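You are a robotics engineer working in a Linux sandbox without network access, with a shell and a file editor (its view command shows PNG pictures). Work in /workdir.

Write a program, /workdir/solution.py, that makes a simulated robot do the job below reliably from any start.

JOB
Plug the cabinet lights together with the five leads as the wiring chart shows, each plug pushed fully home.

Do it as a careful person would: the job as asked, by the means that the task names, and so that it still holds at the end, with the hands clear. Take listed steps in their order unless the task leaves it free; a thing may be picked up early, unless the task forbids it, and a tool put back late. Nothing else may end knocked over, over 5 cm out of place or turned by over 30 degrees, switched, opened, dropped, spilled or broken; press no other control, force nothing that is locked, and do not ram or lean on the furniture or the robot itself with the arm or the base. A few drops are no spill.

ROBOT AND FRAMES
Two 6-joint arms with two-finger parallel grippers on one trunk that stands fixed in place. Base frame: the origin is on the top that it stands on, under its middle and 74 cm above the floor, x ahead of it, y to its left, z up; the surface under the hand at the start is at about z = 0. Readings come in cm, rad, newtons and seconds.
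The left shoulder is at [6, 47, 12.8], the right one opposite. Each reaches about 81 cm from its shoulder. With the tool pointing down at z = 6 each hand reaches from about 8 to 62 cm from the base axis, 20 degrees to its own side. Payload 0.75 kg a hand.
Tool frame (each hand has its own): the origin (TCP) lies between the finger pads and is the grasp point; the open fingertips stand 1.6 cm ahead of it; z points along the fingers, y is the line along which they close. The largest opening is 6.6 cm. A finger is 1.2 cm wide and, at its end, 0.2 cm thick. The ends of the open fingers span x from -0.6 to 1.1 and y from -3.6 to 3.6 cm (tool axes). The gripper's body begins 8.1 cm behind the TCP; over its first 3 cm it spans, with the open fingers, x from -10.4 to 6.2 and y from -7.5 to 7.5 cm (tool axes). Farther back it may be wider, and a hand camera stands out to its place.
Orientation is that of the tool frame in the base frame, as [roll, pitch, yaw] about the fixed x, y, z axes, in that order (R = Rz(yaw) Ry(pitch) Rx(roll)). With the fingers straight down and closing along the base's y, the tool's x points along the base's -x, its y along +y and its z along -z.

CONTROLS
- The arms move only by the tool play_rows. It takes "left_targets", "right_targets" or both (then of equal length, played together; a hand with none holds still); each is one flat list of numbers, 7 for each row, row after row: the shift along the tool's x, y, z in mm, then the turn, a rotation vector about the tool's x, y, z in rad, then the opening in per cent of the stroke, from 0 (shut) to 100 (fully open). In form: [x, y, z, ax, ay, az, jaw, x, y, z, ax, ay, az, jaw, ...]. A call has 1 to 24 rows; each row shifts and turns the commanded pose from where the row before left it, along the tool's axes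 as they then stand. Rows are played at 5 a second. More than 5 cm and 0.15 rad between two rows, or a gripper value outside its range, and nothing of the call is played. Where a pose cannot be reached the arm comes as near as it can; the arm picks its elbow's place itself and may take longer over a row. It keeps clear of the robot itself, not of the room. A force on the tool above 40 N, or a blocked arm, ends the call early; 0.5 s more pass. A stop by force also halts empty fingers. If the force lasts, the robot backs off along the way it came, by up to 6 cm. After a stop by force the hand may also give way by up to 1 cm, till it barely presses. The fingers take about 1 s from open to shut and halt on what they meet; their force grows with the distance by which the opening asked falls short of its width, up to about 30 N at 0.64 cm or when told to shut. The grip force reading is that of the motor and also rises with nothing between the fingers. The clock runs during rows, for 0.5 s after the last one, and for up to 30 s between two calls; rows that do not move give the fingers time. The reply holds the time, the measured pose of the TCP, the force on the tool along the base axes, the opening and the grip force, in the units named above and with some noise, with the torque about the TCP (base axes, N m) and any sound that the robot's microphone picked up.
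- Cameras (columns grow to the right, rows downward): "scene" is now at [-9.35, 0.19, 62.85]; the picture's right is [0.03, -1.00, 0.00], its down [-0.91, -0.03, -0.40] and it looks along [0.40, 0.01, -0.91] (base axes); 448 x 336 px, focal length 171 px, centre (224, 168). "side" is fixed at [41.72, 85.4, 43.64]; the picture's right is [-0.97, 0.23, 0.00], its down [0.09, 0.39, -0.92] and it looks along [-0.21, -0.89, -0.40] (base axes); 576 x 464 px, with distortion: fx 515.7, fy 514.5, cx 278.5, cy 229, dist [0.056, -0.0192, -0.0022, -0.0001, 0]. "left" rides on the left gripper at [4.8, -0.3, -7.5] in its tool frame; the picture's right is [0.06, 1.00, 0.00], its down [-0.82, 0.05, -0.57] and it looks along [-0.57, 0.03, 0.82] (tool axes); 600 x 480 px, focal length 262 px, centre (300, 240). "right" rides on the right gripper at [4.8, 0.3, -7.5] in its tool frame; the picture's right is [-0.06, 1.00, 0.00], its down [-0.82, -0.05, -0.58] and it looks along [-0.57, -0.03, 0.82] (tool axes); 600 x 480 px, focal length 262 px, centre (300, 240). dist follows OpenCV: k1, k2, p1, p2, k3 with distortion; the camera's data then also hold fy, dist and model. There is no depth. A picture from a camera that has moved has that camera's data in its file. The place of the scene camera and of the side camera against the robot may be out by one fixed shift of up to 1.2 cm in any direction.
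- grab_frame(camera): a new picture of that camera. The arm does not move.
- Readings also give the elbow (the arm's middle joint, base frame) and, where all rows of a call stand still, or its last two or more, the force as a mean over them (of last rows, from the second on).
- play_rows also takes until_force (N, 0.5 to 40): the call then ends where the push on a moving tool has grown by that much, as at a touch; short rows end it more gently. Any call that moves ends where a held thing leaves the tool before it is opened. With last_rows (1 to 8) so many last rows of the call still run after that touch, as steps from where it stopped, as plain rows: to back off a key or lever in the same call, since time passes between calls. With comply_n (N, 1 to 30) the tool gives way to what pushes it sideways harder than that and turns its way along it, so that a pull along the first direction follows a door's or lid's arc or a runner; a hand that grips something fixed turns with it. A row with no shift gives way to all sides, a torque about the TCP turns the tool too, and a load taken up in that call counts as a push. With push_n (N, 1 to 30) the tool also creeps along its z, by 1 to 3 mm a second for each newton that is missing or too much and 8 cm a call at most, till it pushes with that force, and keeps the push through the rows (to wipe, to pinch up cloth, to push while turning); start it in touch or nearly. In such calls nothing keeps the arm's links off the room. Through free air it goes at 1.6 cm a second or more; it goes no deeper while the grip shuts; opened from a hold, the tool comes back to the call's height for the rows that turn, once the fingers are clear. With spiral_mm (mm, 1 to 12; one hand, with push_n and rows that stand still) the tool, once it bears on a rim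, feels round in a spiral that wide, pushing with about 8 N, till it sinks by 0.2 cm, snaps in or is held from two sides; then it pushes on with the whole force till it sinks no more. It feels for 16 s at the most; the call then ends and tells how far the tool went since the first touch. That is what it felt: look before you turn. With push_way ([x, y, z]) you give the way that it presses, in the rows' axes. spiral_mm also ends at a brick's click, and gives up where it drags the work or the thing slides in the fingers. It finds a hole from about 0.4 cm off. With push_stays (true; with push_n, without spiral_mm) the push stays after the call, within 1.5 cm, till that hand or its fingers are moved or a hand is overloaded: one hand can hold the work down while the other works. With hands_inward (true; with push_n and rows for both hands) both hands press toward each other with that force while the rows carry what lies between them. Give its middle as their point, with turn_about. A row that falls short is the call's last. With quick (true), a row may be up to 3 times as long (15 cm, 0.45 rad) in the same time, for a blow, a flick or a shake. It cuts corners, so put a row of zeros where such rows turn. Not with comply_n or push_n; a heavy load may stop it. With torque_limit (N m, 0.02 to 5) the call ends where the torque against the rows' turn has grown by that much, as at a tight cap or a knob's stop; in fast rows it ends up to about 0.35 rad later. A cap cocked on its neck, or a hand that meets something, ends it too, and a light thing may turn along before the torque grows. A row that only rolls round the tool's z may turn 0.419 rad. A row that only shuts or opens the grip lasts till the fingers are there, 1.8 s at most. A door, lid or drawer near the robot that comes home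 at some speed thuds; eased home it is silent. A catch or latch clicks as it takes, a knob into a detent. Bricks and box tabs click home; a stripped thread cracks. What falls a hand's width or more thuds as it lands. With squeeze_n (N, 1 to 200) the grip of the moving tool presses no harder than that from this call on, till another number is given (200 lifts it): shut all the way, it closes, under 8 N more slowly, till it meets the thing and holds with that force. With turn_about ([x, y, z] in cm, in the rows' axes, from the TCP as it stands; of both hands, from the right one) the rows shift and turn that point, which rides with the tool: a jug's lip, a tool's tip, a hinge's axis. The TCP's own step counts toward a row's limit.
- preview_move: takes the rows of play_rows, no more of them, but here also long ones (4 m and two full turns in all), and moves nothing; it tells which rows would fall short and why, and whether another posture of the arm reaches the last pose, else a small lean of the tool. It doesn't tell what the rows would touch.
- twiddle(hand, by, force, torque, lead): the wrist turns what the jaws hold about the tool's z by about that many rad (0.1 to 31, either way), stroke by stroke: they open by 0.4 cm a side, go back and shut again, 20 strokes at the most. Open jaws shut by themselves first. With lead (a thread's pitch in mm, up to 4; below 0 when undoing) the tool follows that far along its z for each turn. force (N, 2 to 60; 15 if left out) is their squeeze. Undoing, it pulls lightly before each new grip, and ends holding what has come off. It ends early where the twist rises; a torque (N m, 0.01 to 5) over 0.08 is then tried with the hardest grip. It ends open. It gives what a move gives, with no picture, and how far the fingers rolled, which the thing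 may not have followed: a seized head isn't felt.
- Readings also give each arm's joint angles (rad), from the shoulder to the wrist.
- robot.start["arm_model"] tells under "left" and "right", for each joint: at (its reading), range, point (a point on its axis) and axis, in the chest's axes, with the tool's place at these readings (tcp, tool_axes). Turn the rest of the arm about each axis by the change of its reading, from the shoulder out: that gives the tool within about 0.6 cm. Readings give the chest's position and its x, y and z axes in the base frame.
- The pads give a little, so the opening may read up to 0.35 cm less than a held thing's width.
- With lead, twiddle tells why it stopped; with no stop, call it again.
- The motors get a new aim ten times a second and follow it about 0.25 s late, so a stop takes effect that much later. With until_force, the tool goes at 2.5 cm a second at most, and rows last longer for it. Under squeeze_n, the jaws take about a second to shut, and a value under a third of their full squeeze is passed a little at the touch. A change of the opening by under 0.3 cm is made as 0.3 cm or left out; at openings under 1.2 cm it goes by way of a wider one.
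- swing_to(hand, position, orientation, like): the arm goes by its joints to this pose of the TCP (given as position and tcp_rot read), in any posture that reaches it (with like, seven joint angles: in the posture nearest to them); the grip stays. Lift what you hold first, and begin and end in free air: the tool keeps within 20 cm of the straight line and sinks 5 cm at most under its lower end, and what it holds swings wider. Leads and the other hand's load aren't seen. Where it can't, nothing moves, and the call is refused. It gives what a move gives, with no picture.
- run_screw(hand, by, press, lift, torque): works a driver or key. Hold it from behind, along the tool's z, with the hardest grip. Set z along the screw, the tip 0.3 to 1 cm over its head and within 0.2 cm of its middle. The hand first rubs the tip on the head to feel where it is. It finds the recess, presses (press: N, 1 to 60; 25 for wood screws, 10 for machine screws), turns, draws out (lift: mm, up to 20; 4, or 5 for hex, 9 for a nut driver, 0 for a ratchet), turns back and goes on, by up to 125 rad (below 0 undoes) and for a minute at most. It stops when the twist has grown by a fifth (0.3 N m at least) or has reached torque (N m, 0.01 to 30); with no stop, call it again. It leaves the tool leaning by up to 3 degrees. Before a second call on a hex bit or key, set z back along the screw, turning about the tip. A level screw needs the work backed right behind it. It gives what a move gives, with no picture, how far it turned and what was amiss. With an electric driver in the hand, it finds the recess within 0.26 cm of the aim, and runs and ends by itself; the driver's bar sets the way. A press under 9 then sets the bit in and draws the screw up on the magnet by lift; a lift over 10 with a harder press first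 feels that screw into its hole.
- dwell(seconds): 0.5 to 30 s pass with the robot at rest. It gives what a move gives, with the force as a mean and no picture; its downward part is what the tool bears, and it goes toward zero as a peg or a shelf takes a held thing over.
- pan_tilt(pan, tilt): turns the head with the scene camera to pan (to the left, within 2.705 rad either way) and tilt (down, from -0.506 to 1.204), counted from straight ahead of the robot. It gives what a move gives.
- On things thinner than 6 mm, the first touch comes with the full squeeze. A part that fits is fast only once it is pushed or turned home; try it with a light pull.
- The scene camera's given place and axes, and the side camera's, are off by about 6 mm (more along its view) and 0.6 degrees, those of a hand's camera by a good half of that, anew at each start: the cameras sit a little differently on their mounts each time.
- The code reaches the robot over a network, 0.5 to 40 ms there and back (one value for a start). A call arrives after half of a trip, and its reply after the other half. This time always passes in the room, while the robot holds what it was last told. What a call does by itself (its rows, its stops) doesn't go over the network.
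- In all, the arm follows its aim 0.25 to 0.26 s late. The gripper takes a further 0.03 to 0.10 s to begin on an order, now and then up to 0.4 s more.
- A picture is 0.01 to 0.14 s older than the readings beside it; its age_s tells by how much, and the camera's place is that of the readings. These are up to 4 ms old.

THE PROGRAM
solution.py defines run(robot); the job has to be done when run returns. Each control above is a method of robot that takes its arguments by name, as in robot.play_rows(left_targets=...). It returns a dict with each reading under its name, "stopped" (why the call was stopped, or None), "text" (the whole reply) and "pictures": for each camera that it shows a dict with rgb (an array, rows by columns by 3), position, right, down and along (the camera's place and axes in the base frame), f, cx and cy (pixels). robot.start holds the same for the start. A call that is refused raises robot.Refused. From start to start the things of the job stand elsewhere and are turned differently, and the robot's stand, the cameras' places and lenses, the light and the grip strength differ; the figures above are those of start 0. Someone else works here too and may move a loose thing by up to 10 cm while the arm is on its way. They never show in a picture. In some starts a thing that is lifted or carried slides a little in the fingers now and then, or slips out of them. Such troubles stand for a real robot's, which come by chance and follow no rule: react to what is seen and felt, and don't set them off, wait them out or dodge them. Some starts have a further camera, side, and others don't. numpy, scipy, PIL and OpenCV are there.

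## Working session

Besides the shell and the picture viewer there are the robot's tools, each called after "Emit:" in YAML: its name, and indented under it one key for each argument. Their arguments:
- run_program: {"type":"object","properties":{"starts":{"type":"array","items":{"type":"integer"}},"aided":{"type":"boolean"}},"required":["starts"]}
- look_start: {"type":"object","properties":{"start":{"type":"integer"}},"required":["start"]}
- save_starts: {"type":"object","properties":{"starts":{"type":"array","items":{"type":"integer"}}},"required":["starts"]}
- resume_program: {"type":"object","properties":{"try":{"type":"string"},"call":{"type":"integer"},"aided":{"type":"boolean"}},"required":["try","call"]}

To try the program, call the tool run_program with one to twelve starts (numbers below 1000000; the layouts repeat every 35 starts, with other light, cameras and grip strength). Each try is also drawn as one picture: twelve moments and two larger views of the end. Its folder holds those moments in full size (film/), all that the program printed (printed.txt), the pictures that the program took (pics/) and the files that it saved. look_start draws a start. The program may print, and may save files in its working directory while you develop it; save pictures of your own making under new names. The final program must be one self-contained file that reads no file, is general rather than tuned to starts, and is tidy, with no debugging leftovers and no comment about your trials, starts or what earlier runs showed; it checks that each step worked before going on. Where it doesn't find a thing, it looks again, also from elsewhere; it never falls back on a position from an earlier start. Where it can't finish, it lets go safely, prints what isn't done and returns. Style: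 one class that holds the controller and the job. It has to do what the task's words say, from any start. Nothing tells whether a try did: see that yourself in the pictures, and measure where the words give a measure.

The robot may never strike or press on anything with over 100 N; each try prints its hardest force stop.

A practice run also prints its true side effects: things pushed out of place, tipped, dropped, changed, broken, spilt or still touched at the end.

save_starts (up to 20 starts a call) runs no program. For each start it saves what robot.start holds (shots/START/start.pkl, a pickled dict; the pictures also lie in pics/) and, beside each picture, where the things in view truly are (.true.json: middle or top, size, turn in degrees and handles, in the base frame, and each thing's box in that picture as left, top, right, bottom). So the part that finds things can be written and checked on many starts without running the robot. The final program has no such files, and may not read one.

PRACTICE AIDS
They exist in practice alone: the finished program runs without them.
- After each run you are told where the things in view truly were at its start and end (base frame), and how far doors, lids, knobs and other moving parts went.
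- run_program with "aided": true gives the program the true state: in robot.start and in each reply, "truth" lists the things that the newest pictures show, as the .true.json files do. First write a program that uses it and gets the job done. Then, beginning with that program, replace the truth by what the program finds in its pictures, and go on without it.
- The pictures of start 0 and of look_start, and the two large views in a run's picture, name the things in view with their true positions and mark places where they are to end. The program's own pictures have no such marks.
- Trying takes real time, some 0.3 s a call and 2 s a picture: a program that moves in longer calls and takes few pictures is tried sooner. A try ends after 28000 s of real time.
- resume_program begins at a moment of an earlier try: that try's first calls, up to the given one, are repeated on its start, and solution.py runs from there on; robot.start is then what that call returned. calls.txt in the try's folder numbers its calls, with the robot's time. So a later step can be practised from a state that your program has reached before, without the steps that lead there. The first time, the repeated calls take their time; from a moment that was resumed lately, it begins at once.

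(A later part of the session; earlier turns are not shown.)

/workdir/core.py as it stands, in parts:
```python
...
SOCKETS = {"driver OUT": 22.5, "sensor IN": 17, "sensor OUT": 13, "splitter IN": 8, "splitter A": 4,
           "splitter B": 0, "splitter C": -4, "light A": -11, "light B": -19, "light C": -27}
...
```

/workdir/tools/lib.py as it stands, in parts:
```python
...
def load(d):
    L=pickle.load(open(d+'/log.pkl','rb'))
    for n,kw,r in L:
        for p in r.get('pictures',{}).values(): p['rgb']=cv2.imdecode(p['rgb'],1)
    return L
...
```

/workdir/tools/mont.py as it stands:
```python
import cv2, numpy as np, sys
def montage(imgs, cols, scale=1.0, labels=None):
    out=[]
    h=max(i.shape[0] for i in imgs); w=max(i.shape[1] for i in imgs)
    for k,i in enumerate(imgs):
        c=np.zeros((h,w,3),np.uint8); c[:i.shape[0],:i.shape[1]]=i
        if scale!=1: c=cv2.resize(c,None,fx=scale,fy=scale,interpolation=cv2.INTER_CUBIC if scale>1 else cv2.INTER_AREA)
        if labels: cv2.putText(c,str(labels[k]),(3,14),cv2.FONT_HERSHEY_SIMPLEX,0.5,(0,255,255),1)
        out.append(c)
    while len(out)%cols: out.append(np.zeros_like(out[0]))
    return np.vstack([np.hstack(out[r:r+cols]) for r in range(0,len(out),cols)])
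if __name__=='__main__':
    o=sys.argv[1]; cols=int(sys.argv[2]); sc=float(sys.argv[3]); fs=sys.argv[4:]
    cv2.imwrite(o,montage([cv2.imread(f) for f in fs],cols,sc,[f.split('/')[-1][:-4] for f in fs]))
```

Emit:
run_program:
  starts: [1,4,5,6,8,12,13,14,15,16,17,18]
  aided: true

```text
start 1: the program ran to its end; ended at 1633 s after 1098 calls; force stops 0; side effects: none; picture: runs/021_start1/film.png
truly, at the start (base frame, cm): red lead middle [14.1, 17.0, 0.3]; red plug middle [15.3, 30.1, 0.6], turned -84.0 degrees; red plug middle [13.0, 4.0, 0.6], turned -92.0 degrees; yellow lead middle [21.9, -22.1, 0.5]; yellow plug middle [17.6, -9.8, 0.9], turned -26.0 degrees; yellow plug middle [25.9, -34.6, 0.6], turned -130.0 degrees; white lead middle [18.2, -10.1, 0.2]; white plug middle [22.2, 9.6, 0.6], turned -95.0 degrees; white plug middle [14.1, -29.7, 0.6], turned -102.0 degrees; white lead middle [25.7, 23.2, 0.2]; white plug middle [23.4, 43.1, 0.6], turned -81.0 degrees; white plug middle [27.9, 3.2, 0.6], turned -88.0 degrees; white lead middle [29.7, 0.9, 0.2]; white plug middle [30.0, 21.0, 0.6], turned -88.0 degrees; white plug middle [29.4, -19.2, 0.6], turned -93.0 degrees; wiring chart middle [59.6, 4.6, 13.3], turned -84.0 degrees
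truly, at the end (base frame, cm): red lead middle [27.4, 22.0, 2.0]; red plug middle [33.6, 23.0, 3.4], turned 80.0 degrees; red plug middle [33.6, 17.5, 3.4], turned -173.0 degrees; yellow lead middle [27.4, 10.7, 1.8]; yellow plug middle [33.7, 13.5, 3.4], turned -18.0 degrees; yellow plug middle [33.7, 8.5, 3.4], turned -156.0 degrees; white lead middle [25.5, -5.0, 1.7]; white plug middle [33.7, 4.5, 3.4], turned -93.0 degrees; white plug middle [33.7, -10.5, 3.4], turned -146.0 degrees; white lead middle [24.2, -9.9, 1.4]; white plug middle [33.6, 0.5, 3.4], turned -46.0 degrees; white plug middle [33.6, -18.5, 3.4], turned 156.0 degrees; white lead middle [24.7, -15.0, 1.3]; white plug middle [33.7, -3.5, 3.4], turned 12.0 degrees; white plug middle [33.5, -26.5, 3.4], turned -38.0 degrees; thirty-two amp breaker middle [20.5, -74.7, 3.9], turned -90.0 degrees
plugged 10 calls 1098
cpu 292

start 4: the program ran to its end; ended at 1172 s after 836 calls; force stops 0; side effects: none; picture: runs/021_start4/film.png
truly, at the start (base frame, cm): red lead middle [7.4, 20.0, 0.3]; red plug middle [6.1, 33.0, 0.6], turned -73.0 degrees; red plug middle [8.7, 7.0, 0.6], turned -82.0 degrees; yellow lead middle [24.8, -23.4, 0.3]; yellow plug middle [20.0, -11.2, 0.6], turned -58.0 degrees; yellow plug middle [27.9, -36.0, 0.6], turned -73.0 degrees; white lead middle [26.3, -14.8, 0.6]; white plug middle [28.1, 5.2, 0.6], turned 177.0 degrees; white plug middle [23.2, -34.7, 0.6], turned -18.0 degrees; white lead middle [20.3, 22.3, 0.2]; white plug middle [25.6, 41.7, 0.6], turned -102.0 degrees; white plug middle [15.0, 2.9, 0.6], turned -110.0 degrees; white lead middle [25.8, -2.4, 0.2]; white plug middle [24.9, 17.6, 0.6], turned -87.0 degrees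; white plug middle [27.6, -22.2, 0.6], turned -81.0 degrees; wiring chart middle [52.6, 5.6, 13.3], turned -96.0 degrees
truly, at the end (base frame, cm): red lead middle [21.6, 20.2, 1.9]; red plug middle [28.7, 17.5, 3.4], turned 149.0 degrees; red plug middle [28.7, 23.0, 3.4], turned -136.0 degrees; yellow lead middle [22.7, 13.3, 2.6]; yellow plug middle [28.7, 13.5, 3.5], turned 178.0 degrees; yellow plug middle [28.5, 8.5, 3.5], turned -81.0 degrees; white lead middle [18.9, -9.2, 1.7]; white plug middle [28.6, -18.5, 3.4], turned 91.0 degrees; white plug middle [28.7, 0.5, 3.4], turned 90.0 degrees; white lead middle [18.6, -3.9, 2.1]; white plug middle [28.6, -10.5, 3.4], turned 158.0 degrees; white plug middle [28.7, 4.5, 3.4], turned 118.0 degrees; white lead middle [19.7, -15.2, 1.5]; white plug middle [28.7, -3.5, 3.4], turned 21.0 degrees; white plug middle [28.6, -26.5, 3.5], turned -2.0 degrees; blank module middle [28.5, -77.2, 3.6], turned -90.0 degrees
plugged 10 calls 836
cpu 221

start 5: the program ran to its end; ended at 1633 s after 1116 calls; force stops 0; side effects: none; picture: runs/021_start5/film.png
truly, at the start (base frame, cm): red lead middle [10.7, 8.1, 0.3]; red plug middle [12.2, 21.1, 0.6], turned -85.0 degrees; red plug middle [9.2, -4.9, 0.6], turned -94.0 degrees; yellow lead middle [21.6, -26.1, 0.3]; yellow plug middle [23.1, -13.1, 0.6], turned -95.0 degrees; yellow plug middle [20.4, -39.1, 0.6], turned -92.0 degrees; white lead middle [25.9, -16.5, 0.2]; white plug middle [26.2, 3.5, 0.6], turned -86.0 degrees; white plug middle [27.1, -36.6, 0.6], turned -92.0 degrees; white lead middle [24.6, 12.6, 0.2]; white plug middle [29.2, 32.2, 0.6], turned -102.0 degrees; white plug middle [19.9, -6.9, 0.6], turned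 -104.0 degrees; white lead middle [26.5, -2.5, 0.4]; white plug middle [26.2, 17.4, 1.0], turned 175.0 degrees; white plug middle [23.5, -22.2, 0.6], turned -103.0 degrees; wiring chart middle [52.6, -12.0, 13.3], turned -89.0 degrees
truly, at the end (base frame, cm): red lead middle [21.6, 14.9, 2.0]; red plug middle [28.7, 18.0, 3.4], turned -81.0 degrees; red plug middle [28.6, 12.5, 3.5], turned 0.0 degrees; yellow lead middle [22.5, 7.7, 2.0]; yellow plug middle [28.7, 3.5, 3.4], turned -29.0 degrees; yellow plug middle [28.6, 8.5, 3.4], turned 149.0 degrees; white lead middle [19.7, -20.2, 1.4]; white plug middle [28.6, -8.5, 3.4], turned -73.0 degrees; white plug middle [28.6, -31.5, 3.4], turned 46.0 degrees; white lead middle [20.6, -10.9, 1.3]; white plug middle [28.6, -15.5, 3.4], turned -26.0 degrees; white plug middle [28.6, -0.5, 3.4], turned 74.0 degrees; white lead middle [19.1, -13.1, 2.0]; white plug middle [28.7, -4.5, 3.4], turned -90.0 degrees; white plug middle [28.5, -23.5, 3.5], turned -1.0 degrees; wiring chart middle [52.6, -12.0, 13.3], turned -89.0 degrees
plugged 10 calls 1116
cpu 258

start 6: the program ran to its end; ended at 1286 s after 880 calls; force stops 0; side effects: none; picture: runs/021_start6/film.png
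truly, at the start (base frame, cm): red lead middle [11.6, 12.5, 0.3]; red plug middle [8.9, 25.3, 0.6], turned -75.0 degrees; red plug middle [14.4, -0.3, 0.6], turned -77.0 degrees; yellow lead middle [26.2, -19.8, 0.3]; yellow plug middle [25.0, -6.8, 0.6], turned -77.0 degrees; yellow plug middle [27.6, -32.8, 0.6], turned -84.0 degrees; white lead middle [9.7, -11.1, 0.2]; white plug middle [15.5, 8.1, 0.6], turned 38.0 degrees; white plug middle [3.9, -30.3, 0.6], turned -113.0 degrees; white lead middle [28.6, 26.5, 0.2]; white plug middle [30.3, 46.5, 0.6], turned -92.0 degrees; white plug middle [26.9, 6.5, 0.6], turned -99.0 degrees; white lead middle [30.3, 3.7, 0.2]; white plug middle [30.0, 23.7, 0.6], turned -86.0 degrees; white plug middle [30.5, -16.4, 0.6], turned -92.0 degrees; wiring chart middle [56.6, 5.0, 13.3], turned -88.0 degrees
truly, at the end (base frame, cm): red lead middle [26.8, 19.4, 1.8]; red plug middle [33.7, 17.5, 3.4], turned -88.0 degrees; red plug middle [33.7, 23.0, 3.4], turned 105.0 degrees; yellow lead middle [26.4, 11.2, 3.6]; yellow plug middle [33.7, 8.5, 3.5], turned -161.0 degrees; yellow plug middle [33.7, 13.5, 3.4], turned 98.0 degrees; white lead middle [23.8, -2.4, 1.5]; white plug middle [33.7, 4.5, 3.4], turned -64.0 degrees; white plug middle [33.7, -10.5, 3.4], turned 24.0 degrees; white lead middle [24.1, -9.5, 1.3]; white plug middle [33.7, -18.5, 3.4], turned -9.0 degrees; white plug middle [33.7, 0.5, 3.4], turned 163.0 degrees; white lead middle [27.9, -14.0, 3.2]; white plug middle [33.5, -26.4, 3.4], turned 174.0 degrees; white plug middle [33.7, -3.5, 3.4], turned 126.0 degrees; thirty-two amp breaker middle [20.5, -74.7, 3.9], turned -90.0 degrees
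plugged 10 calls 880
cpu 230

start 8: the program ran to its end; ended at 1282 s after 848 calls; force stops 0; side effects: none; picture: runs/021_start8/film.png
truly, at the start (base frame, cm): red lead middle [9.5, 10.8, 0.3]; red plug middle [8.2, 23.8, 0.6], turned -73.0 degrees; red plug middle [10.8, -2.3, 0.6], turned -82.0 degrees; yellow lead middle [20.6, -17.2, 0.3]; yellow plug middle [17.7, -4.5, 0.6], turned -70.0 degrees; yellow plug middle [23.7, -29.9, 0.6], turned -76.0 degrees; white lead middle [24.5, -14.2, 0.2]; white plug middle [19.8, 5.3, 0.6], turned -71.0 degrees; white plug middle [29.2, -33.7, 0.6], turned -80.0 degrees; white lead middle [25.7, 14.8, 0.2]; white plug middle [27.0, 34.9, 0.6], turned -91.0 degrees; white plug middle [24.3, -5.2, 0.6], turned -98.0 degrees; white lead middle [29.6, -0.3, 0.2]; white plug middle [29.1, 19.8, 0.6], turned -85.0 degrees; white plug middle [30.1, -20.4, 0.6], turned -91.0 degrees; wiring chart middle [59.5, 0.4, 13.3], turned -85.0 degrees
truly, at the end (base frame, cm): red lead middle [27.4, 19.9, 1.9]; red plug middle [33.7, 17.5, 3.4], turned -38.0 degrees; red plug middle [33.6, 23.0, 3.4], turned 88.0 degrees; yellow lead middle [27.1, 10.5, 1.5]; yellow plug middle [33.5, 13.5, 3.4], turned 49.0 degrees; yellow plug middle [33.7, 8.5, 3.4], turned 80.0 degrees; white lead middle [24.1, -9.7, 1.6]; white plug middle [33.7, 0.5, 3.4], turned -107.0 degrees; white plug middle [33.7, -18.5, 3.4], turned 148.0 degrees; white lead middle [27.9, 1.2, 2.4]; white plug middle [33.7, 4.5, 3.4], turned 91.0 degrees; white plug middle [33.6, -10.5, 3.5], turned -1.0 degrees; white lead middle [24.7, -15.2, 1.4]; white plug middle [33.7, -3.5, 3.4], turned -6.0 degrees; white plug middle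 [33.6, -26.5, 3.4], turned -99.0 degrees; thirty-two amp breaker middle [20.5, -74.7, 3.9], turned -90.0 degrees
plugged 10 calls 848
cpu 216

start 12: the program ran to its end; ended at 1422 s after 967 calls; force stops 1, the hardest at 40 N; side effects: none; picture: runs/021_start12/film.png
truly, at the start (base frame, cm): red lead middle [16.3, 24.2, 0.3]; red plug middle [21.4, 36.2, 0.6], turned -101.0 degrees; red plug middle [11.3, 12.1, 0.6], turned -110.0 degrees; yellow lead middle [27.7, -18.6, 0.3]; yellow plug middle [24.4, -6.0, 0.6], turned -67.0 degrees; yellow plug middle [31.4, -31.2, 0.6], turned -72.0 degrees; white lead middle [19.4, -15.2, 0.2]; white plug middle [22.5, 4.6, 0.6], turned -95.0 degrees; white plug middle [16.2, -35.0, 0.6], turned -103.0 degrees; white lead middle [23.9, 14.2, 0.2]; white plug middle [28.6, 33.7, 0.6], turned -100.0 degrees; white plug middle [19.3, -5.3, 0.6], turned -109.0 degrees; white lead middle [31.0, -3.0, 0.2]; white plug middle [31.7, 17.1, 0.6], turned -90.0 degrees; white plug middle [32.4, -22.9, 0.6], turned -87.0 degrees; wiring chart middle [58.8, 2.7, 13.3], turned -80.0 degrees
truly, at the end (base frame, cm): red lead middle [26.5, 20.0, 1.9]; red plug middle [33.5, 17.5, 3.4], turned 117.0 degrees; red plug middle [33.6, 23.0, 3.4], turned 125.0 degrees; yellow lead middle [26.9, 10.0, 1.9]; yellow plug middle [33.7, 13.5, 3.4], turned 130.0 degrees; yellow plug middle [33.5, 8.5, 3.4], turned -9.0 degrees; white lead middle [24.0, -7.5, 2.4]; white plug middle [33.6, 0.5, 3.4], turned -8.0 degrees; white plug middle [33.6, -18.5, 3.4], turned 18.0 degrees; white lead middle [29.8, -3.6, 2.0]; white plug middle [33.6, -10.6, 3.4], turned -87.0 degrees; white plug middle [33.6,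 4.5, 3.4], turned -96.0 degrees; white lead middle [30.3, -17.8, 2.2]; white plug middle [33.6, -26.5, 3.4], turned 91.0 degrees; white plug middle [33.7, -3.5, 3.4], turned 3.0 degrees; thirty-two amp breaker middle [20.5, -74.7, 3.9], turned -90.0 degrees
plugged 10 calls 967
cpu 229

start 13: the program ran to its end; ended at 1660 s after 1140 calls; force stops 0; side effects: none; picture: runs/021_start13/film.png
truly, at the start (base frame, cm): red lead middle [18.6, 25.1, 0.3]; red plug middle [15.9, 37.9, 0.6], turned -67.0 degrees; red plug middle [21.3, 12.3, 0.6], turned -76.0 degrees; yellow lead middle [13.1, -12.6, 0.3]; yellow plug middle [7.9, -0.6, 0.6], turned -56.0 degrees; yellow plug middle [18.4, -24.6, 0.6], turned -62.0 degrees; white lead middle [13.2, -10.5, 0.3]; white plug middle [13.1, 9.4, 0.6], turned -101.0 degrees; white plug middle [12.7, -30.4, 0.6], turned -81.0 degrees; white lead middle [28.6, 31.2, 0.2]; white plug middle [28.5, 51.2, 0.6], turned -87.0 degrees; white plug middle [28.6, 11.1, 0.6], turned -94.0 degrees; white lead middle [29.5, 1.5, 0.2]; white plug middle [30.0, 21.6, 0.6], turned -88.0 degrees; white plug middle [29.0, -18.5, 0.6], turned -94.0 degrees; wiring chart middle [56.8, 7.3, 13.3], turned -87.0 degrees
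truly, at the end (base frame, cm): red lead middle [26.6, 24.8, 2.0]; red plug middle [33.5, 22.4, 3.5], turned -179.0 degrees; red plug middle [33.6, 28.0, 3.4], turned -49.0 degrees; yellow lead middle [27.3, 15.8, 2.1]; yellow plug middle [33.6, 18.5, 3.5], turned 176.0 degrees; yellow plug middle [33.5, 13.5, 3.4], turned -132.0 degrees; white lead middle [24.0, -4.4, 1.4]; white plug middle [33.5, -13.6, 3.4], turned 4.0 degrees; white plug middle [33.6, 5.5, 3.4], turned -74.0 degrees; white lead middle [25.3, -1.0, 1.6]; white plug middle [33.6, -5.6, 3.4], turned -84.0 degrees; white plug middle [33.6, 9.4, 3.4], turned -146.0 degrees; white lead middle [28.5, -9.2, 3.4]; white plug middle [33.6, -21.4, 3.4], turned 175.0 degrees; white plug middle [33.6, 1.5, 3.4], turned -158.0 degrees; thirty-two amp breaker middle [20.5, -69.7, 3.9], turned -90.0 degrees
plugged 10 calls 1140
cpu 270

start 14: the program ran to its end; ended at 1373 s after 956 calls; force stops 1, the hardest at 48 N; side effects: none; picture: runs/021_start14/film.png
truly, at the start (base frame, cm): red lead middle [17.3, 10.8, 0.9]; red plug middle [18.9, 23.7, 0.6], turned -72.0 degrees; red plug middle [18.6, -2.0, 1.8], turned -101.0 degrees; yellow lead middle [18.3, -16.3, 0.3]; yellow plug middle [19.2, -3.2, 0.6], turned -23.0 degrees; yellow plug middle [17.7, -29.3, 0.6], turned -93.0 degrees; white lead middle [13.0, -12.7, 0.2]; white plug middle [17.4, 6.9, 0.6], turned 42.0 degrees; white plug middle [8.8, -32.3, 0.6], turned -106.0 degrees; white lead middle [28.7, 17.4, 0.2]; white plug middle [32.6, 37.1, 0.6], turned -98.0 degrees; white plug middle [24.8, -2.3, 0.6], turned -106.0 degrees; white lead middle [30.2, -0.1, 0.2]; white plug middle [31.6, 19.9, 0.6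], turned -91.0 degrees; white plug middle [28.9, -20.1, 0.6], turned -97.0 degrees; wiring chart middle [62.0, -2.1, 13.3], turned -93.0 degrees
truly, at the end (base frame, cm): red lead middle [26.8, 19.4, 1.8]; red plug middle [33.6, 23.0, 3.4], turned 37.0 degrees; red plug middle [33.7, 17.5, 3.4], turned 152.0 degrees; yellow lead middle [26.7, 10.4, 1.8]; yellow plug middle [33.7, 13.5, 3.4], turned -152.0 degrees; yellow plug middle [33.6, 8.5, 3.4], turned 163.0 degrees; white lead middle [23.9, -9.5, 1.9]; white plug middle [33.6, -18.6, 3.4], turned -159.0 degrees; white plug middle [33.7, 0.5, 3.4], turned 28.0 degrees; white lead middle [23.8, -3.3, 1.2]; white plug middle [33.6, -10.5, 3.4], turned -127.0 degrees; white plug middle [33.6, 4.5, 3.4], turned -85.0 degrees; white lead middle [24.8, -14.3, 1.6]; white plug middle [33.6, -26.5, 3.4], turned -28.0 degrees; white plug middle [33.6, -3.5, 3.4], turned 156.0 degrees; thirty-two amp breaker middle [20.5, -74.7, 3.9], turned -90.0 degrees
plugged 10 calls 956
cpu 245

start 15: the program ran to its end; ended at 1394 s after 902 calls; force stops 0; side effects: none; picture: runs/021_start15/film.png
truly, at the start (base frame, cm): red lead middle [14.7, 19.4, 0.4]; red plug middle [19.6, 31.4, 0.6], turned -29.0 degrees; red plug middle [8.4, 8.0, 0.8], turned 157.0 degrees; yellow lead middle [31.4, -18.2, 0.3]; yellow plug middle [32.3, -5.1, 0.6], turned -86.0 degrees; yellow plug middle [30.7, -31.2, 0.6], turned -93.0 degrees; white lead middle [9.9, -6.5, 0.2]; white plug middle [7.9, 12.9, 0.6], turned 114.0 degrees; white plug middle [7.2, -26.3, 0.6], turned -112.0 degrees; white lead middle [25.8, 28.4, 0.2]; white plug middle [28.3, 48.3, 0.6], turned -94.0 degrees; white plug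 middle [23.3, 8.5, 0.6], turned -102.0 degrees; white lead middle [28.2, 7.2, 0.2]; white plug middle [28.2, 27.2, 0.6], turned -87.0 degrees; white plug middle [28.1, -12.9, 0.6], turned -93.0 degrees; wiring chart middle [58.3, 3.7, 13.3], turned -84.0 degrees
truly, at the end (base frame, cm): red lead middle [27.8, 27.3, 2.0]; red plug middle [33.7, 22.5, 3.4], turned 28.0 degrees; red plug middle [33.6, 28.0, 3.4], turned -64.0 degrees; yellow lead middle [26.6, 16.0, 1.9]; yellow plug middle [33.7, 18.5, 3.4], turned -151.0 degrees; yellow plug middle [33.7, 13.5, 3.4], turned 37.0 degrees; white lead middle [24.0, -4.0, 1.5]; white plug middle [33.6, 5.5, 3.3], turned 4.0 degrees; white plug middle [33.7, -13.6, 3.4], turned -172.0 degrees; white lead middle [23.5, 1.6, 1.5]; white plug middle [33.6, -5.5, 3.4], turned -86.0 degrees; white plug middle [33.7, 9.5, 3.4], turned -134.0 degrees; white lead middle [24.8, -10.1, 1.3]; white plug middle [33.6, -21.5, 3.4], turned 178.0 degrees; white plug middle [33.7, 1.5, 3.4], turned -107.0 degrees; thirty-two amp breaker middle [20.5, -69.7, 3.9], turned -90.0 degrees
plugged 10 calls 902
cpu 234

start 16: the program did not end by itself; ended at 694 s after 514 calls; force stops 0; side effects: none; picture: runs/021_start16/film.png
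truly, at the start (base frame, cm): red lead middle [19.4, 21.9, 0.3]; red plug middle [15.7, 34.4, 0.6], turned -62.0 degrees; red plug middle [23.2, 9.3, 0.6], turned -71.0 degrees; yellow lead middle [17.7, -20.0, 0.3]; yellow plug middle [15.8, -7.1, 0.6], turned -74.0 degrees; yellow plug middle [19.8, -32.9, 0.6], turned -81.0 degrees; white lead middle [12.1, -13.8, 0.3]; white plug middle [18.4, 5.3, 0.7], turned -108.0 degrees; white plug middle [5.8, -32.8, 0.6], turned -124.0 degrees; white lead middle [14.3, 8.4, 0.2]; white plug middle [9.2, 27.8, 0.6], turned -71.0 degrees; white plug middle [19.5, -11.0, 0.6], turned -93.0 degrees; white lead middle [29.2, 1.6, 0.2]; white plug middle [30.2, 21.6, 0.6], turned -90.0 degrees; white plug middle [28.2, -18.5, 0.6], turned -96.0 degrees; wiring chart middle [60.9, -12.2, 13.3], turned -92.0 degrees
truly, at the end (base frame, cm): red lead middle [26.9, 15.5, 1.7]; red plug middle [33.6, 12.5, 3.3], turned 10.0 degrees; red plug middle [33.7, 18.0, 3.4], turned -140.0 degrees; yellow lead middle [17.6, -20.0, 0.3]; yellow plug middle [15.7, -7.1, 0.6], turned -50.0 degrees; yellow plug middle [19.8, -32.9, 0.6], turned -75.0 degrees; white lead middle [10.7, -13.4, 0.2]; white plug middle [13.7, 6.4, 0.6], turned -92.0 degrees; white plug middle [5.8, -32.8, 0.6], turned -110.0 degrees; white lead middle [23.8, -9.0, 1.8]; white plug middle [33.7, -15.5, 3.4], turned 117.0 degrees; white plug middle [33.7, -0.5, 3.4], turned -97.0 degrees; white lead middle [24.0, -13.9, 1.8]; white plug middle [33.7, -23.5, 3.4], turned 166.0 degrees; white plug middle [33.7, -4.5, 3.4], turned -53.0 degrees; wiring chart middle [60.9, -12.2, 13.3], turned -92.0 degrees

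start 17: the program did not end by itself; ended at 257 s after 213 calls; force stops 0; side effects: none; picture: runs/021_start17/film.png
truly, at the start (base frame, cm): red lead middle [12.5, 12.3, 0.3]; red plug middle [16.0, 24.9, 0.6], turned -94.0 degrees; red plug middle [8.9, -0.3, 0.6], turned -103.0 degrees; yellow lead middle [26.9, -26.0, 0.3]; yellow plug middle [26.3, -12.9, 0.6], turned -85.0 degrees; yellow plug middle [27.6, -39.1, 0.6], turned -81.0 degrees; white lead middle [18.3, -11.3, 0.2]; white plug middle [17.6, 8.8, 0.6], turned -83.0 degrees; white plug middle [19.1, -31.4, 0.6], turned -92.0 degrees; white lead middle [31.4, 26.2, 0.2]; white plug middle [34.9, 45.9, 0.6], turned -100.0 degrees; white plug middle [27.8, 6.4, 0.6], turned 142.0 degrees; white lead middle [28.7, -0.4, 0.3]; white plug middle [28.2, 19.7, 0.7], turned -85.0 degrees; white plug middle [28.0, -20.4, 0.6], turned -76.0 degrees; wiring chart middle [60.9, 0.4, 13.3], turned -89.0 degrees
truly, at the end (base frame, cm): red lead middle [12.5, 12.3, 0.3]; red plug middle [16.0, 24.9, 0.6], turned -94.0 degrees; red plug middle [8.9, -0.3, 0.6], turned -103.0 degrees; yellow lead middle [27.0, -26.0, 0.3]; yellow plug middle [26.4, -13.0, 0.6], turned -77.0 degrees; yellow plug middle [27.6, -39.1, 0.6], turned -92.0 degrees; white lead middle [18.3, -11.3, 0.2]; white plug middle [17.6, 8.8, 0.6], turned -82.0 degrees; white plug middle [19.1, -31.4, 0.6], turned -92.0 degrees; white lead middle [31.4, 26.1, 0.2]; white plug middle [34.9, 45.9, 0.6], turned -93.0 degrees; white plug middle [27.8, 6.4, 0.6], turned -124.0 degrees; white lead middle [24.0, -9.0, 1.4]; white plug middle [33.6, -18.5, 3.4], turned -98.0 degrees; white plug middle [33.7,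 0.5, 3.4], turned -40.0 degrees; thirty-two amp breaker middle [20.5, -74.7, 3.9], turned -90.0 degrees

start 18: the program ran to its end; ended at 1313 s after 887 calls; force stops 0; side effects: none; picture: runs/021_start18/film.png
truly, at the start (base frame, cm): red lead middle [20.3, 25.3, 0.3]; red plug middle [22.8, 38.1, 0.6], turned -90.0 degrees; red plug middle [17.8, 12.4, 0.6], turned -98.0 degrees; yellow lead middle [16.7, -16.0, 0.3]; yellow plug middle [16.2, -3.0, 0.6], turned -79.0 degrees; yellow plug middle [18.7, -28.9, 0.6], turned -84.0 degrees; white lead middle [24.0, -16.9, 0.2]; white plug middle [21.2, 3.0, 0.6], turned -60.0 degrees; white plug middle [26.7, -36.8, 0.6], turned -95.0 degrees; white lead middle [15.2, 9.3, 0.2]; white plug middle [18.8, 29.0, 0.6], turned -98.0 degrees; white plug middle [11.7, -10.5, 0.6], turned -103.0 degrees; white lead middle [26.1, 2.9, 0.3]; white plug middle [28.6, 22.8, 0.6], turned -105.0 degrees; white plug middle [23.1, -16.9, 0.7], turned -101.0 degrees; wiring chart middle [60.0, -5.2, 13.3], turned -88.0 degrees
truly, at the end (base frame, cm): red lead middle [26.8, 19.4, 1.8]; red plug middle [33.6, 17.5, 3.4], turned -3.0 degrees; red plug middle [33.7, 23.0, 3.4], turned -73.0 degrees; yellow lead middle [26.8, 11.2, 1.7]; yellow plug middle [33.7, 13.5, 3.4], turned 48.0 degrees; yellow plug middle [33.7, 8.5, 3.4], turned -89.0 degrees; white lead middle [24.0, -9.0, 1.5]; white plug middle [33.7, 0.5, 3.4], turned 88.0 degrees; white plug middle [33.7, -18.5, 3.4], turned -111.0 degrees; white lead middle [24.6, -14.6, 1.9]; white plug middle [33.7, -26.5, 3.4], turned 140.0 degrees; white plug middle [33.6, -3.5, 3.3], turned -176.0 degrees; white lead middle [23.6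, -3.1, 1.3]; white plug middle [33.6, 4.5, 3.4], turned 98.0 degrees; white plug middle [33.5, -10.5, 3.4], turned -128.0 degrees; thirty-two amp breaker middle [20.5, -74.7, 3.9], turned -90.0 degrees
plugged 10 calls 887
cpu 236
```

```bash
cd /workdir; for s in 16 17; do ls -la runs/021_start$s; cat runs/021_start$s/printed.txt | tail -20; tail -4 runs/021_start$s/calls.txt | cut -c1-300; done; ls -la --time-style=full-iso runs/021_start*/calls.txt; free -m; df -h /workdir /tmp
```

```text
total 1408
drwxr-xr-x  4 agent agent    4096 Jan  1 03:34 .
drwxr-xr-x 64 agent agent    4096 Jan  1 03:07 ..
-rw-r--r--  1 agent agent   11232 Jan  1  1970 calls.txt
drwxr-xr-x  2 agent agent    4096 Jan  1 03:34 film
-rw-r--r--  1 agent agent 1314140 Jan  1  1970 film.png
drwxr-xr-x  2 agent agent   12288 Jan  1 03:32 pics
-rw-r--r--  1 agent agent       0 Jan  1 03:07 printed.txt
-rw-r--r--  1 agent agent   88529 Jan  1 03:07 solution.py
511 691.6 s play_rows
512 691.8 s grab_frame
513 693.5 s play_rows
514 693.6 s grab_frame
total 1412
drwxr-xr-x  4 agent agent    4096 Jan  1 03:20 .
drwxr-xr-x 64 agent agent    4096 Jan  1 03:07 ..
-rw-r--r--  1 agent agent    4556 Jan  1  1970 calls.txt
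drwxr-xr-x  2 agent agent    4096 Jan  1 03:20 film
-rw-r--r--  1 agent agent 1328906 Jan  1  1970 film.png
drwxr-xr-x  2 agent agent    4096 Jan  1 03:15 pics
-rw-r--r--  1 agent agent       0 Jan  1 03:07 printed.txt
-rw-r--r--  1 agent agent   88529 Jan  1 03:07 solution.py
210 255.5 s play_rows
211 255.5 s grab_frame
212 256.9 s play_rows
213 256.9 s grab_frame
-rw-r--r-- 1 agent agent 24738 1970-01-01 00:00:00.000000000 +0000 runs/021_start1/calls.txt
-rw-r--r-- 1 agent agent 21590 1970-01-01 00:00:00.000000000 +0000 runs/021_start12/calls.txt
-rw-r--r-- 1 agent agent 25738 1970-01-01 00:00:00.000000000 +0000 runs/021_start13/calls.txt
-rw-r--r-- 1 agent agent 21305 1970-01-01 00:00:00.000000000 +0000 runs/021_start14/calls.txt
-rw-r--r-- 1 agent agent 20095 1970-01-01 00:00:00.000000000 +0000 runs/021_start15/calls.txt
-rw-r--r-- 1 agent agent 11232 1970-01-01 00:00:00.000000000 +0000 runs/021_start16/calls.txt
-rw-r--r-- 1 agent agent  4556 1970-01-01 00:00:00.000000000 +0000 runs/021_start17/calls.txt
-rw-r--r-- 1 agent agent 19738 1970-01-01 00:00:00.000000000 +0000 runs/021_start18/calls.txt
-rw-r--r-- 1 agent agent 18507 1970-01-01 00:00:00.000000000 +0000 runs/021_start4/calls.txt
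-rw-r--r-- 1 agent agent 25160 1970-01-01 00:00:00.000000000 +0000 runs/021_start5/calls.txt
-rw-r--r-- 1 agent agent 19574 1970-01-01 00:00:00.000000000 +0000 runs/021_start6/calls.txt
-rw-r--r-- 1 agent agent 18852 1970-01-01 00:00:00.000000000 +0000 runs/021_start8/calls.txt
               total        used        free      shared  buff/cache   available
Mem:            3984         364        3613          13         247        3619
Swap:              0           0           0
Filesystem      Size  Used Avail Use% Mounted on
/dev/vda        252G   11G   71G  14% /
/dev/vda        252G   11G   71G  14% /
```

```bash
cd /workdir && ./py tools/rep.py 0 $(for s in 1 4 5 6 8 12 13 14 15 18; do echo runs/021_start$s; done)
```

```text
== runs/021_start1
cal 0.19 
c217 [w-2 w4 y-0 r-5] l y (18,-10,115°) >senUT high $11 P[18  2] 
c329 [w-1 w'-1 y1 r-5] r w (14,-23,85°) >spl B $2 STOP[stopped in row 1 (right ] P(18N 0.36) 
c477 [w-2 y6 r'-4] l r (9,10,210°) >driUT lean(0, -0.25, 0) $3 P(10N -0.01 MISS c519) P(15N 0.80) 
c646 [w'-0 y5] r w (19,0,330°) >SHIFT along 6 turn 0 to [ 18 -12] $17 
c787 [y5] l y (22,-0,85°) >splIN high $8 P[14 12] CLASP-FAIL(c805) 
c833 [y-2] l y (22,-0,85°) >splIN high $12 P[14 12] CLASP-FAIL(c850) 
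c878 [y-2] r y (25,-26,280°) >SHIFT along 0 turn 0 to [16  2] $14 P[ 12 -18] 
c1097 [] none plugged 10 
   moves 15 clean 8 time 1633
== runs/021_start4
cal 0.16 
c362 [w?28/0 y1 r-6] l r (9,7,275°) >driUT $4 P[12 14] P(20N 0.84) 
c515 [w25/4 y1] r y (28,-36,275°) >splIN roll $15 P[16 -4] STOP[stopped in row 2 (right ] P(15N 0.28 MISS c562) STOP[stopped in row 4 (right ] STOP[stopped in row 4 (right ] STOP[stopped in row 4 (right ] wiggle:0 STOP[stopped in row 4 (right ] STOP[stopped in row 4 (right ] wiggle:1 push_home:1 
c835 [] none plugged 10 
   moves 10 clean 8 time 1172
== runs/021_start5
cal 0.13 
c290 [w-2 w'-2 w2 r-5] r w (23,-25,325°) >SHIFT along 5 turn 0 to [ 12 -18] $16 
c424 [w-3 w-2 r-6] r w (24,-23,260°) >lig B $5 P[16  0] P(10N 0.02 MISS c475) P(10N 0.04 MISS c489) P(10N 0.03 MISS c503) ASIDE 
c633 [w-2 w1 r'-4] l r (5,10,210°) >SHIFT along 0 turn 3 to [12 14] $12 
c686 [w-2 w0 r'2] l r (8,12,225°) >senIN $2 STOP[stopped in row 1 (left h] P(22N 0.36) 
c761 [w-2 w-0] r w (20,-27,295°) >lig B $9 P[16  2] P(25N 0.46 MISS c821) wiggle:0 wiggle:0 wiggle:1 push_home:1 
c888 [w-2 w'4] r w (17,11,115°) >spl B lean(0, -0.25, 0) $5 STOP[stopped in row 1 (right ] P(20N 0.48) 
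c1115 [] none plugged 10 
   moves 13 clean 7 time 1633
== runs/021_start6
cal 0.13 
c210 [w-4 w-2 w-1 r-5] r w (31,-16,270°) >spl C $5 P[ 24 -30] STOP[stopped in row 1 (right ] P(20N 0.41) 
c521 [w-4 r-5] l r (9,25,105°) >driUT lean(0, 0, 0.2) $4 P[14 20] CARRY-FAIL(c540) 
c808 [w'-2] r w (17,-3,320°) >lig A $2 STOP[stopped in row 1 (right ] P(22N 0.50) 
c879 [] none plugged 10 
   moves 11 clean 8 time 1286
== runs/021_start8
cal 0.13 
c146 [w-3 w-3 w-2 y'-2 r-6] l y (10,20,130°) >splIN $2 STOP[stopped in row 1 (left h] P(22N 0.55) 
c847 [] none plugged 10 
   moves 10 clean 9 time 1282
== runs/021_start12
cal 0.16 
c609 [w-2 w'5] l w (31,-20,330°) >SHIFT along 28 turn 0 to [26  4] $26 
c657 [w-2 w'8] r w (31,-20,320°) >SHIFT along 10 turn 3 to [14 -8] $22 
c710 [w-2 w'2] r w (10,-16,240°) >lig A $2 z0.77 p10 STOP[stopped in row 1 (right ] P(25N 0.71 MISS c766) wiggle:1 push_home:1 
c805 [w-2] r w (32,-23,280°) >spl C lean(0.2, 0, 0) high $12 P[ 24 -30] z0.77 p0 P(18N 0.78) 
c891 [w'-0] r w (21,-35,200°) >lig C lean(0.2, 0, 0) $7 z0.77 p0 P(15N 0.77) 
c966 [] none plugged 10 
   moves 12 clean 7 time 1422
== runs/021_start13
cal 0.15 
c61 [w3 w3 w3 y4 r1] l r (22,12,280°) >driUT $3 P[14 24] P(25N 0.98 MISS c112) wiggle:1 push_home:1 
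c153 [w-3 w-3 w-2 y0 r'-4] l r (9,22,205°) >senIN $1 P(25N 0.93 MISS c203) wiggle:1 push_home:1 
c242 [w-3 w-3 w-1 y0] r w (30,-19,270°) >spl C $6 P[ 26 -26] STOP[stopped in row 1 (right ] P(18N 0.49) 
c395 [w-3 w-2 y1] l w (29,11,270°) >spl A $12 P[12 16] STOP[stopped in row 1 (left h] P(25N 0.92 MISS c453) wiggle:1 push_home:1 
c492 [w-3 w'-2 y-1] l w (8,17,75°) >lig A roll $8 STOP[stopped in row 2 (left h] P(18N 0.54 MISS c537) STOP[stopped in row 3 (left h] wiggle:1 push_home:1 
c578 [w-3 y0] l y (8,-1,115°) >splIN lean(0, -0.25, 0) $5 P[14 16] CLASP-FAIL(c591) 
c620 [w-3 y0] l y (8,-1,115°) >splIN lean(0, -0.25, 0) $10 P[14 16] CLASP-FAIL(c633) 
c741 [w'-2 y-2] r w (27,-21,320°) >lig B high $15 P(25N 0.78 MISS c781) wiggle:1 push_home:1 
c820 [y0] l y (8,-1,115°) >splIN lean(0, -0.25, 0) $5 P[14 16] CLASP-FAIL(c832) 
c861 [y-2] l y (8,-1,115°) >splIN lean(0, -0.25, 0) $10 P[14 16] CLASP-FAIL(c874) 
c903 [y-2] r y (19,-25,295°) >SHIFT along 0 turn 0 to [14  4] $14 P[ 12 -16] 
c966 [y-1] l y (14,4,45°) >splIN $4 P[14 16] z0.82 p7 P(20N 0.84) 
c1045 [y'-3] l y (8,18,165°) >senUT $1 P(25N 0.90 MISS c1098) wiggle:1 push_home:1 
c1139 [] none plugged 10 
   moves 15 clean 2 time 1660
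== runs/021_start14
cal 0.14 
c61 [w3 w3 w4 y13 r1] r w (25,-3,260°) >spl A roll $11 P[ 26 -24] STOP[stopped in row 2 (right ] P(18N 0.68 MISS c115) STOP[stopped in row 3 (right ] STOP[stopped in row 3 (right ] wiggle:1 push_home:1 
c156 [w-3 w-2 w'-1 y15 r-4] r w (28,-21,290°) >lig A high $17 STOP[stopped in row 1 (right ] CLASP-FAIL(c173) 
c201 [w-3 w-3 w'-0 y27/1 r-3] r w (28,-21,290°) >SHIFT along 5 turn 3 to [ 26 -20] $17 
c319 [w-3 w-2 y20 r-5] r w (29,-20,265°) >spl C $5 P[ 24 -30] STOP[stopped in row 1 (right ] P(20N 0.52) 
c789 [w-4] r w (18,7,75°) >lig B $6 P[16  2] P(25N 0.78 MISS c845) wiggle:1 push_home:1 
c884 [w'-2] l w (16,0,55°) >spl B $2 STOP[stopped in row 1 (left h] P(18N 0.52) 
c955 [] none plugged 10 
   moves 12 clean 6 time 1373
== runs/021_start15
cal 0.14 
c655 [w-5] r w (8,13,105°) >spl B lean(0, -0.25, 0) $12 P[ 24 -24] z0.53 p-5 CLASP-FAIL(c665) 
c694 [w-4] r w (7,-26,260°) >spl B lean(0, 0, -0.2) roll $14 P[ 24 -24] CARRY-FAIL(c714) 
c743 [w-5] r w (8,13,100°) >spl B lean(0, -0.25, 0) $17 P[ 24 -24] STOP[stopped in row 2 (right ] P(18N 0.62) 
c901 [] none plugged 10 
   moves 12 clean 9 time 1394
== runs/021_start18
cal 0.14 
c365 [w-4 y-1 r-5] r w (12,-10,260°) >spl C lean(0, 0, -0.2) $6 P[ 24 -30] CARRY-FAIL(c385) 
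c728 [w-4] r w (12,-10,255°) >spl C lean(0, 0, -0.2) $6 P[ 24 -30] STOP[stopped in row 1 (right ] P(20N 0.40) 
c886 [] none plugged 10 
   moves 11 clean 9 time 1313
```

```bash
cd /workdir && cat > tmp/home.py <<'EOF'
from lib import *
from core import *
for d in sys.argv[1:]:
    L=pickle.load(open('runs/'+d+'/log.pkl','rb')); c=0; H=[]; snaps=[]
    for n,kw,r in L[1:]:
        if n=='note':
            if kw['tag']=='ret' and kw['name']=='plug_in' and kw['out']: snaps.append((c,kw['args'][1],how)); how=''
            if kw['tag']=='press': how='%.0fN'%kw['force']
            if kw['tag']=='ret' and kw['name']=='wiggle': how+='w'
            if kw['tag']=='end': rail=kw['rail']
            continue
        c+=1
        P=[t['centre'] for t in r.get('truth',[]) if 'plug' in t['name']]
        if len(P)==10: H.append((c,np.array(P)))
    print(d)
    E=H[-1][1]
    for c,name,how in snaps:
        i=np.abs(E[:,1]-(rail[1,3]+SOCKETS[name])).argmin(); xs=[(k,P[i,0]) for k,P in H if k>=c-3]
        ch=[xs[0]]+[b for a,b in zip(xs,xs[1:]) if a[1]!=b[1]]
        print('  ',name,how,' '.join('%d:%.2f'%(k-c,x) for k,x in ch[:9]))
EOF
./py tmp/home.py 021_start12 021_start13 021_start4
```

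```text
021_start12
   driver OUT 18N -3:33.20 -2:33.50 -1:33.60
   sensor IN 18N -3:33.20 -2:33.30 -1:33.50
   sensor OUT 22N -3:33.30 -2:33.40 -1:33.70
   splitter IN 22N -3:33.20 -2:33.40 -1:33.50
   splitter B 10N -3:33.20 -1:33.70 117:33.60
   light B 18N -3:33.20 -2:33.30 -1:33.70 338:33.60
   splitter A 12N -3:33.20 -2:33.40 -1:33.60
   light A 25Nw -3:33.50 -1:33.60
   splitter C 18N -3:33.20 -2:33.30 -1:33.70
   light C 15N -3:33.30 -2:33.50 -1:33.60
021_start13
   driver OUT 25Nw -3:33.50 -1:33.60
   sensor IN 25Nw -3:33.40 -1:33.50
   splitter C 18N -3:33.10 -2:33.20 -1:33.60
   light C 20N -3:33.20 -2:33.30 -1:33.70 398:33.60
   splitter A 25Nw -3:33.50 -1:33.70 0:33.60
   light A 18Nw -3:33.40 -1:33.60
   splitter B 12N -3:33.10 -2:33.30 -1:33.50 0:33.60
   light B 25Nw -3:33.50
   splitter IN 20N -3:33.20 -2:33.30 -1:33.50
   sensor OUT 25Nw -3:33.50 -1:33.60
021_start4
   light C 12N -3:28.30 -2:28.50 -1:28.70 424:28.60
   splitter C 20N -3:28.20 -2:28.40 -1:28.60 0:28.70
   splitter A 12N -3:28.20 -2:28.30 -1:28.70
   light A 18N -3:28.20 -2:28.30 -1:28.60
   driver OUT 20N -3:28.20 -2:28.40 -1:28.70
   sensor IN 22N -3:28.20 -2:28.40 -1:28.70
   splitter IN 15Nww -3:28.40 -1:28.60 58:28.50
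   sensor OUT 20N -3:28.20 -2:28.30 -1:28.70
   splitter B 10N -3:28.10 -2:28.20 -1:28.70
   light B 18N -3:28.20 -2:28.30 -1:28.50 0:28.60
```

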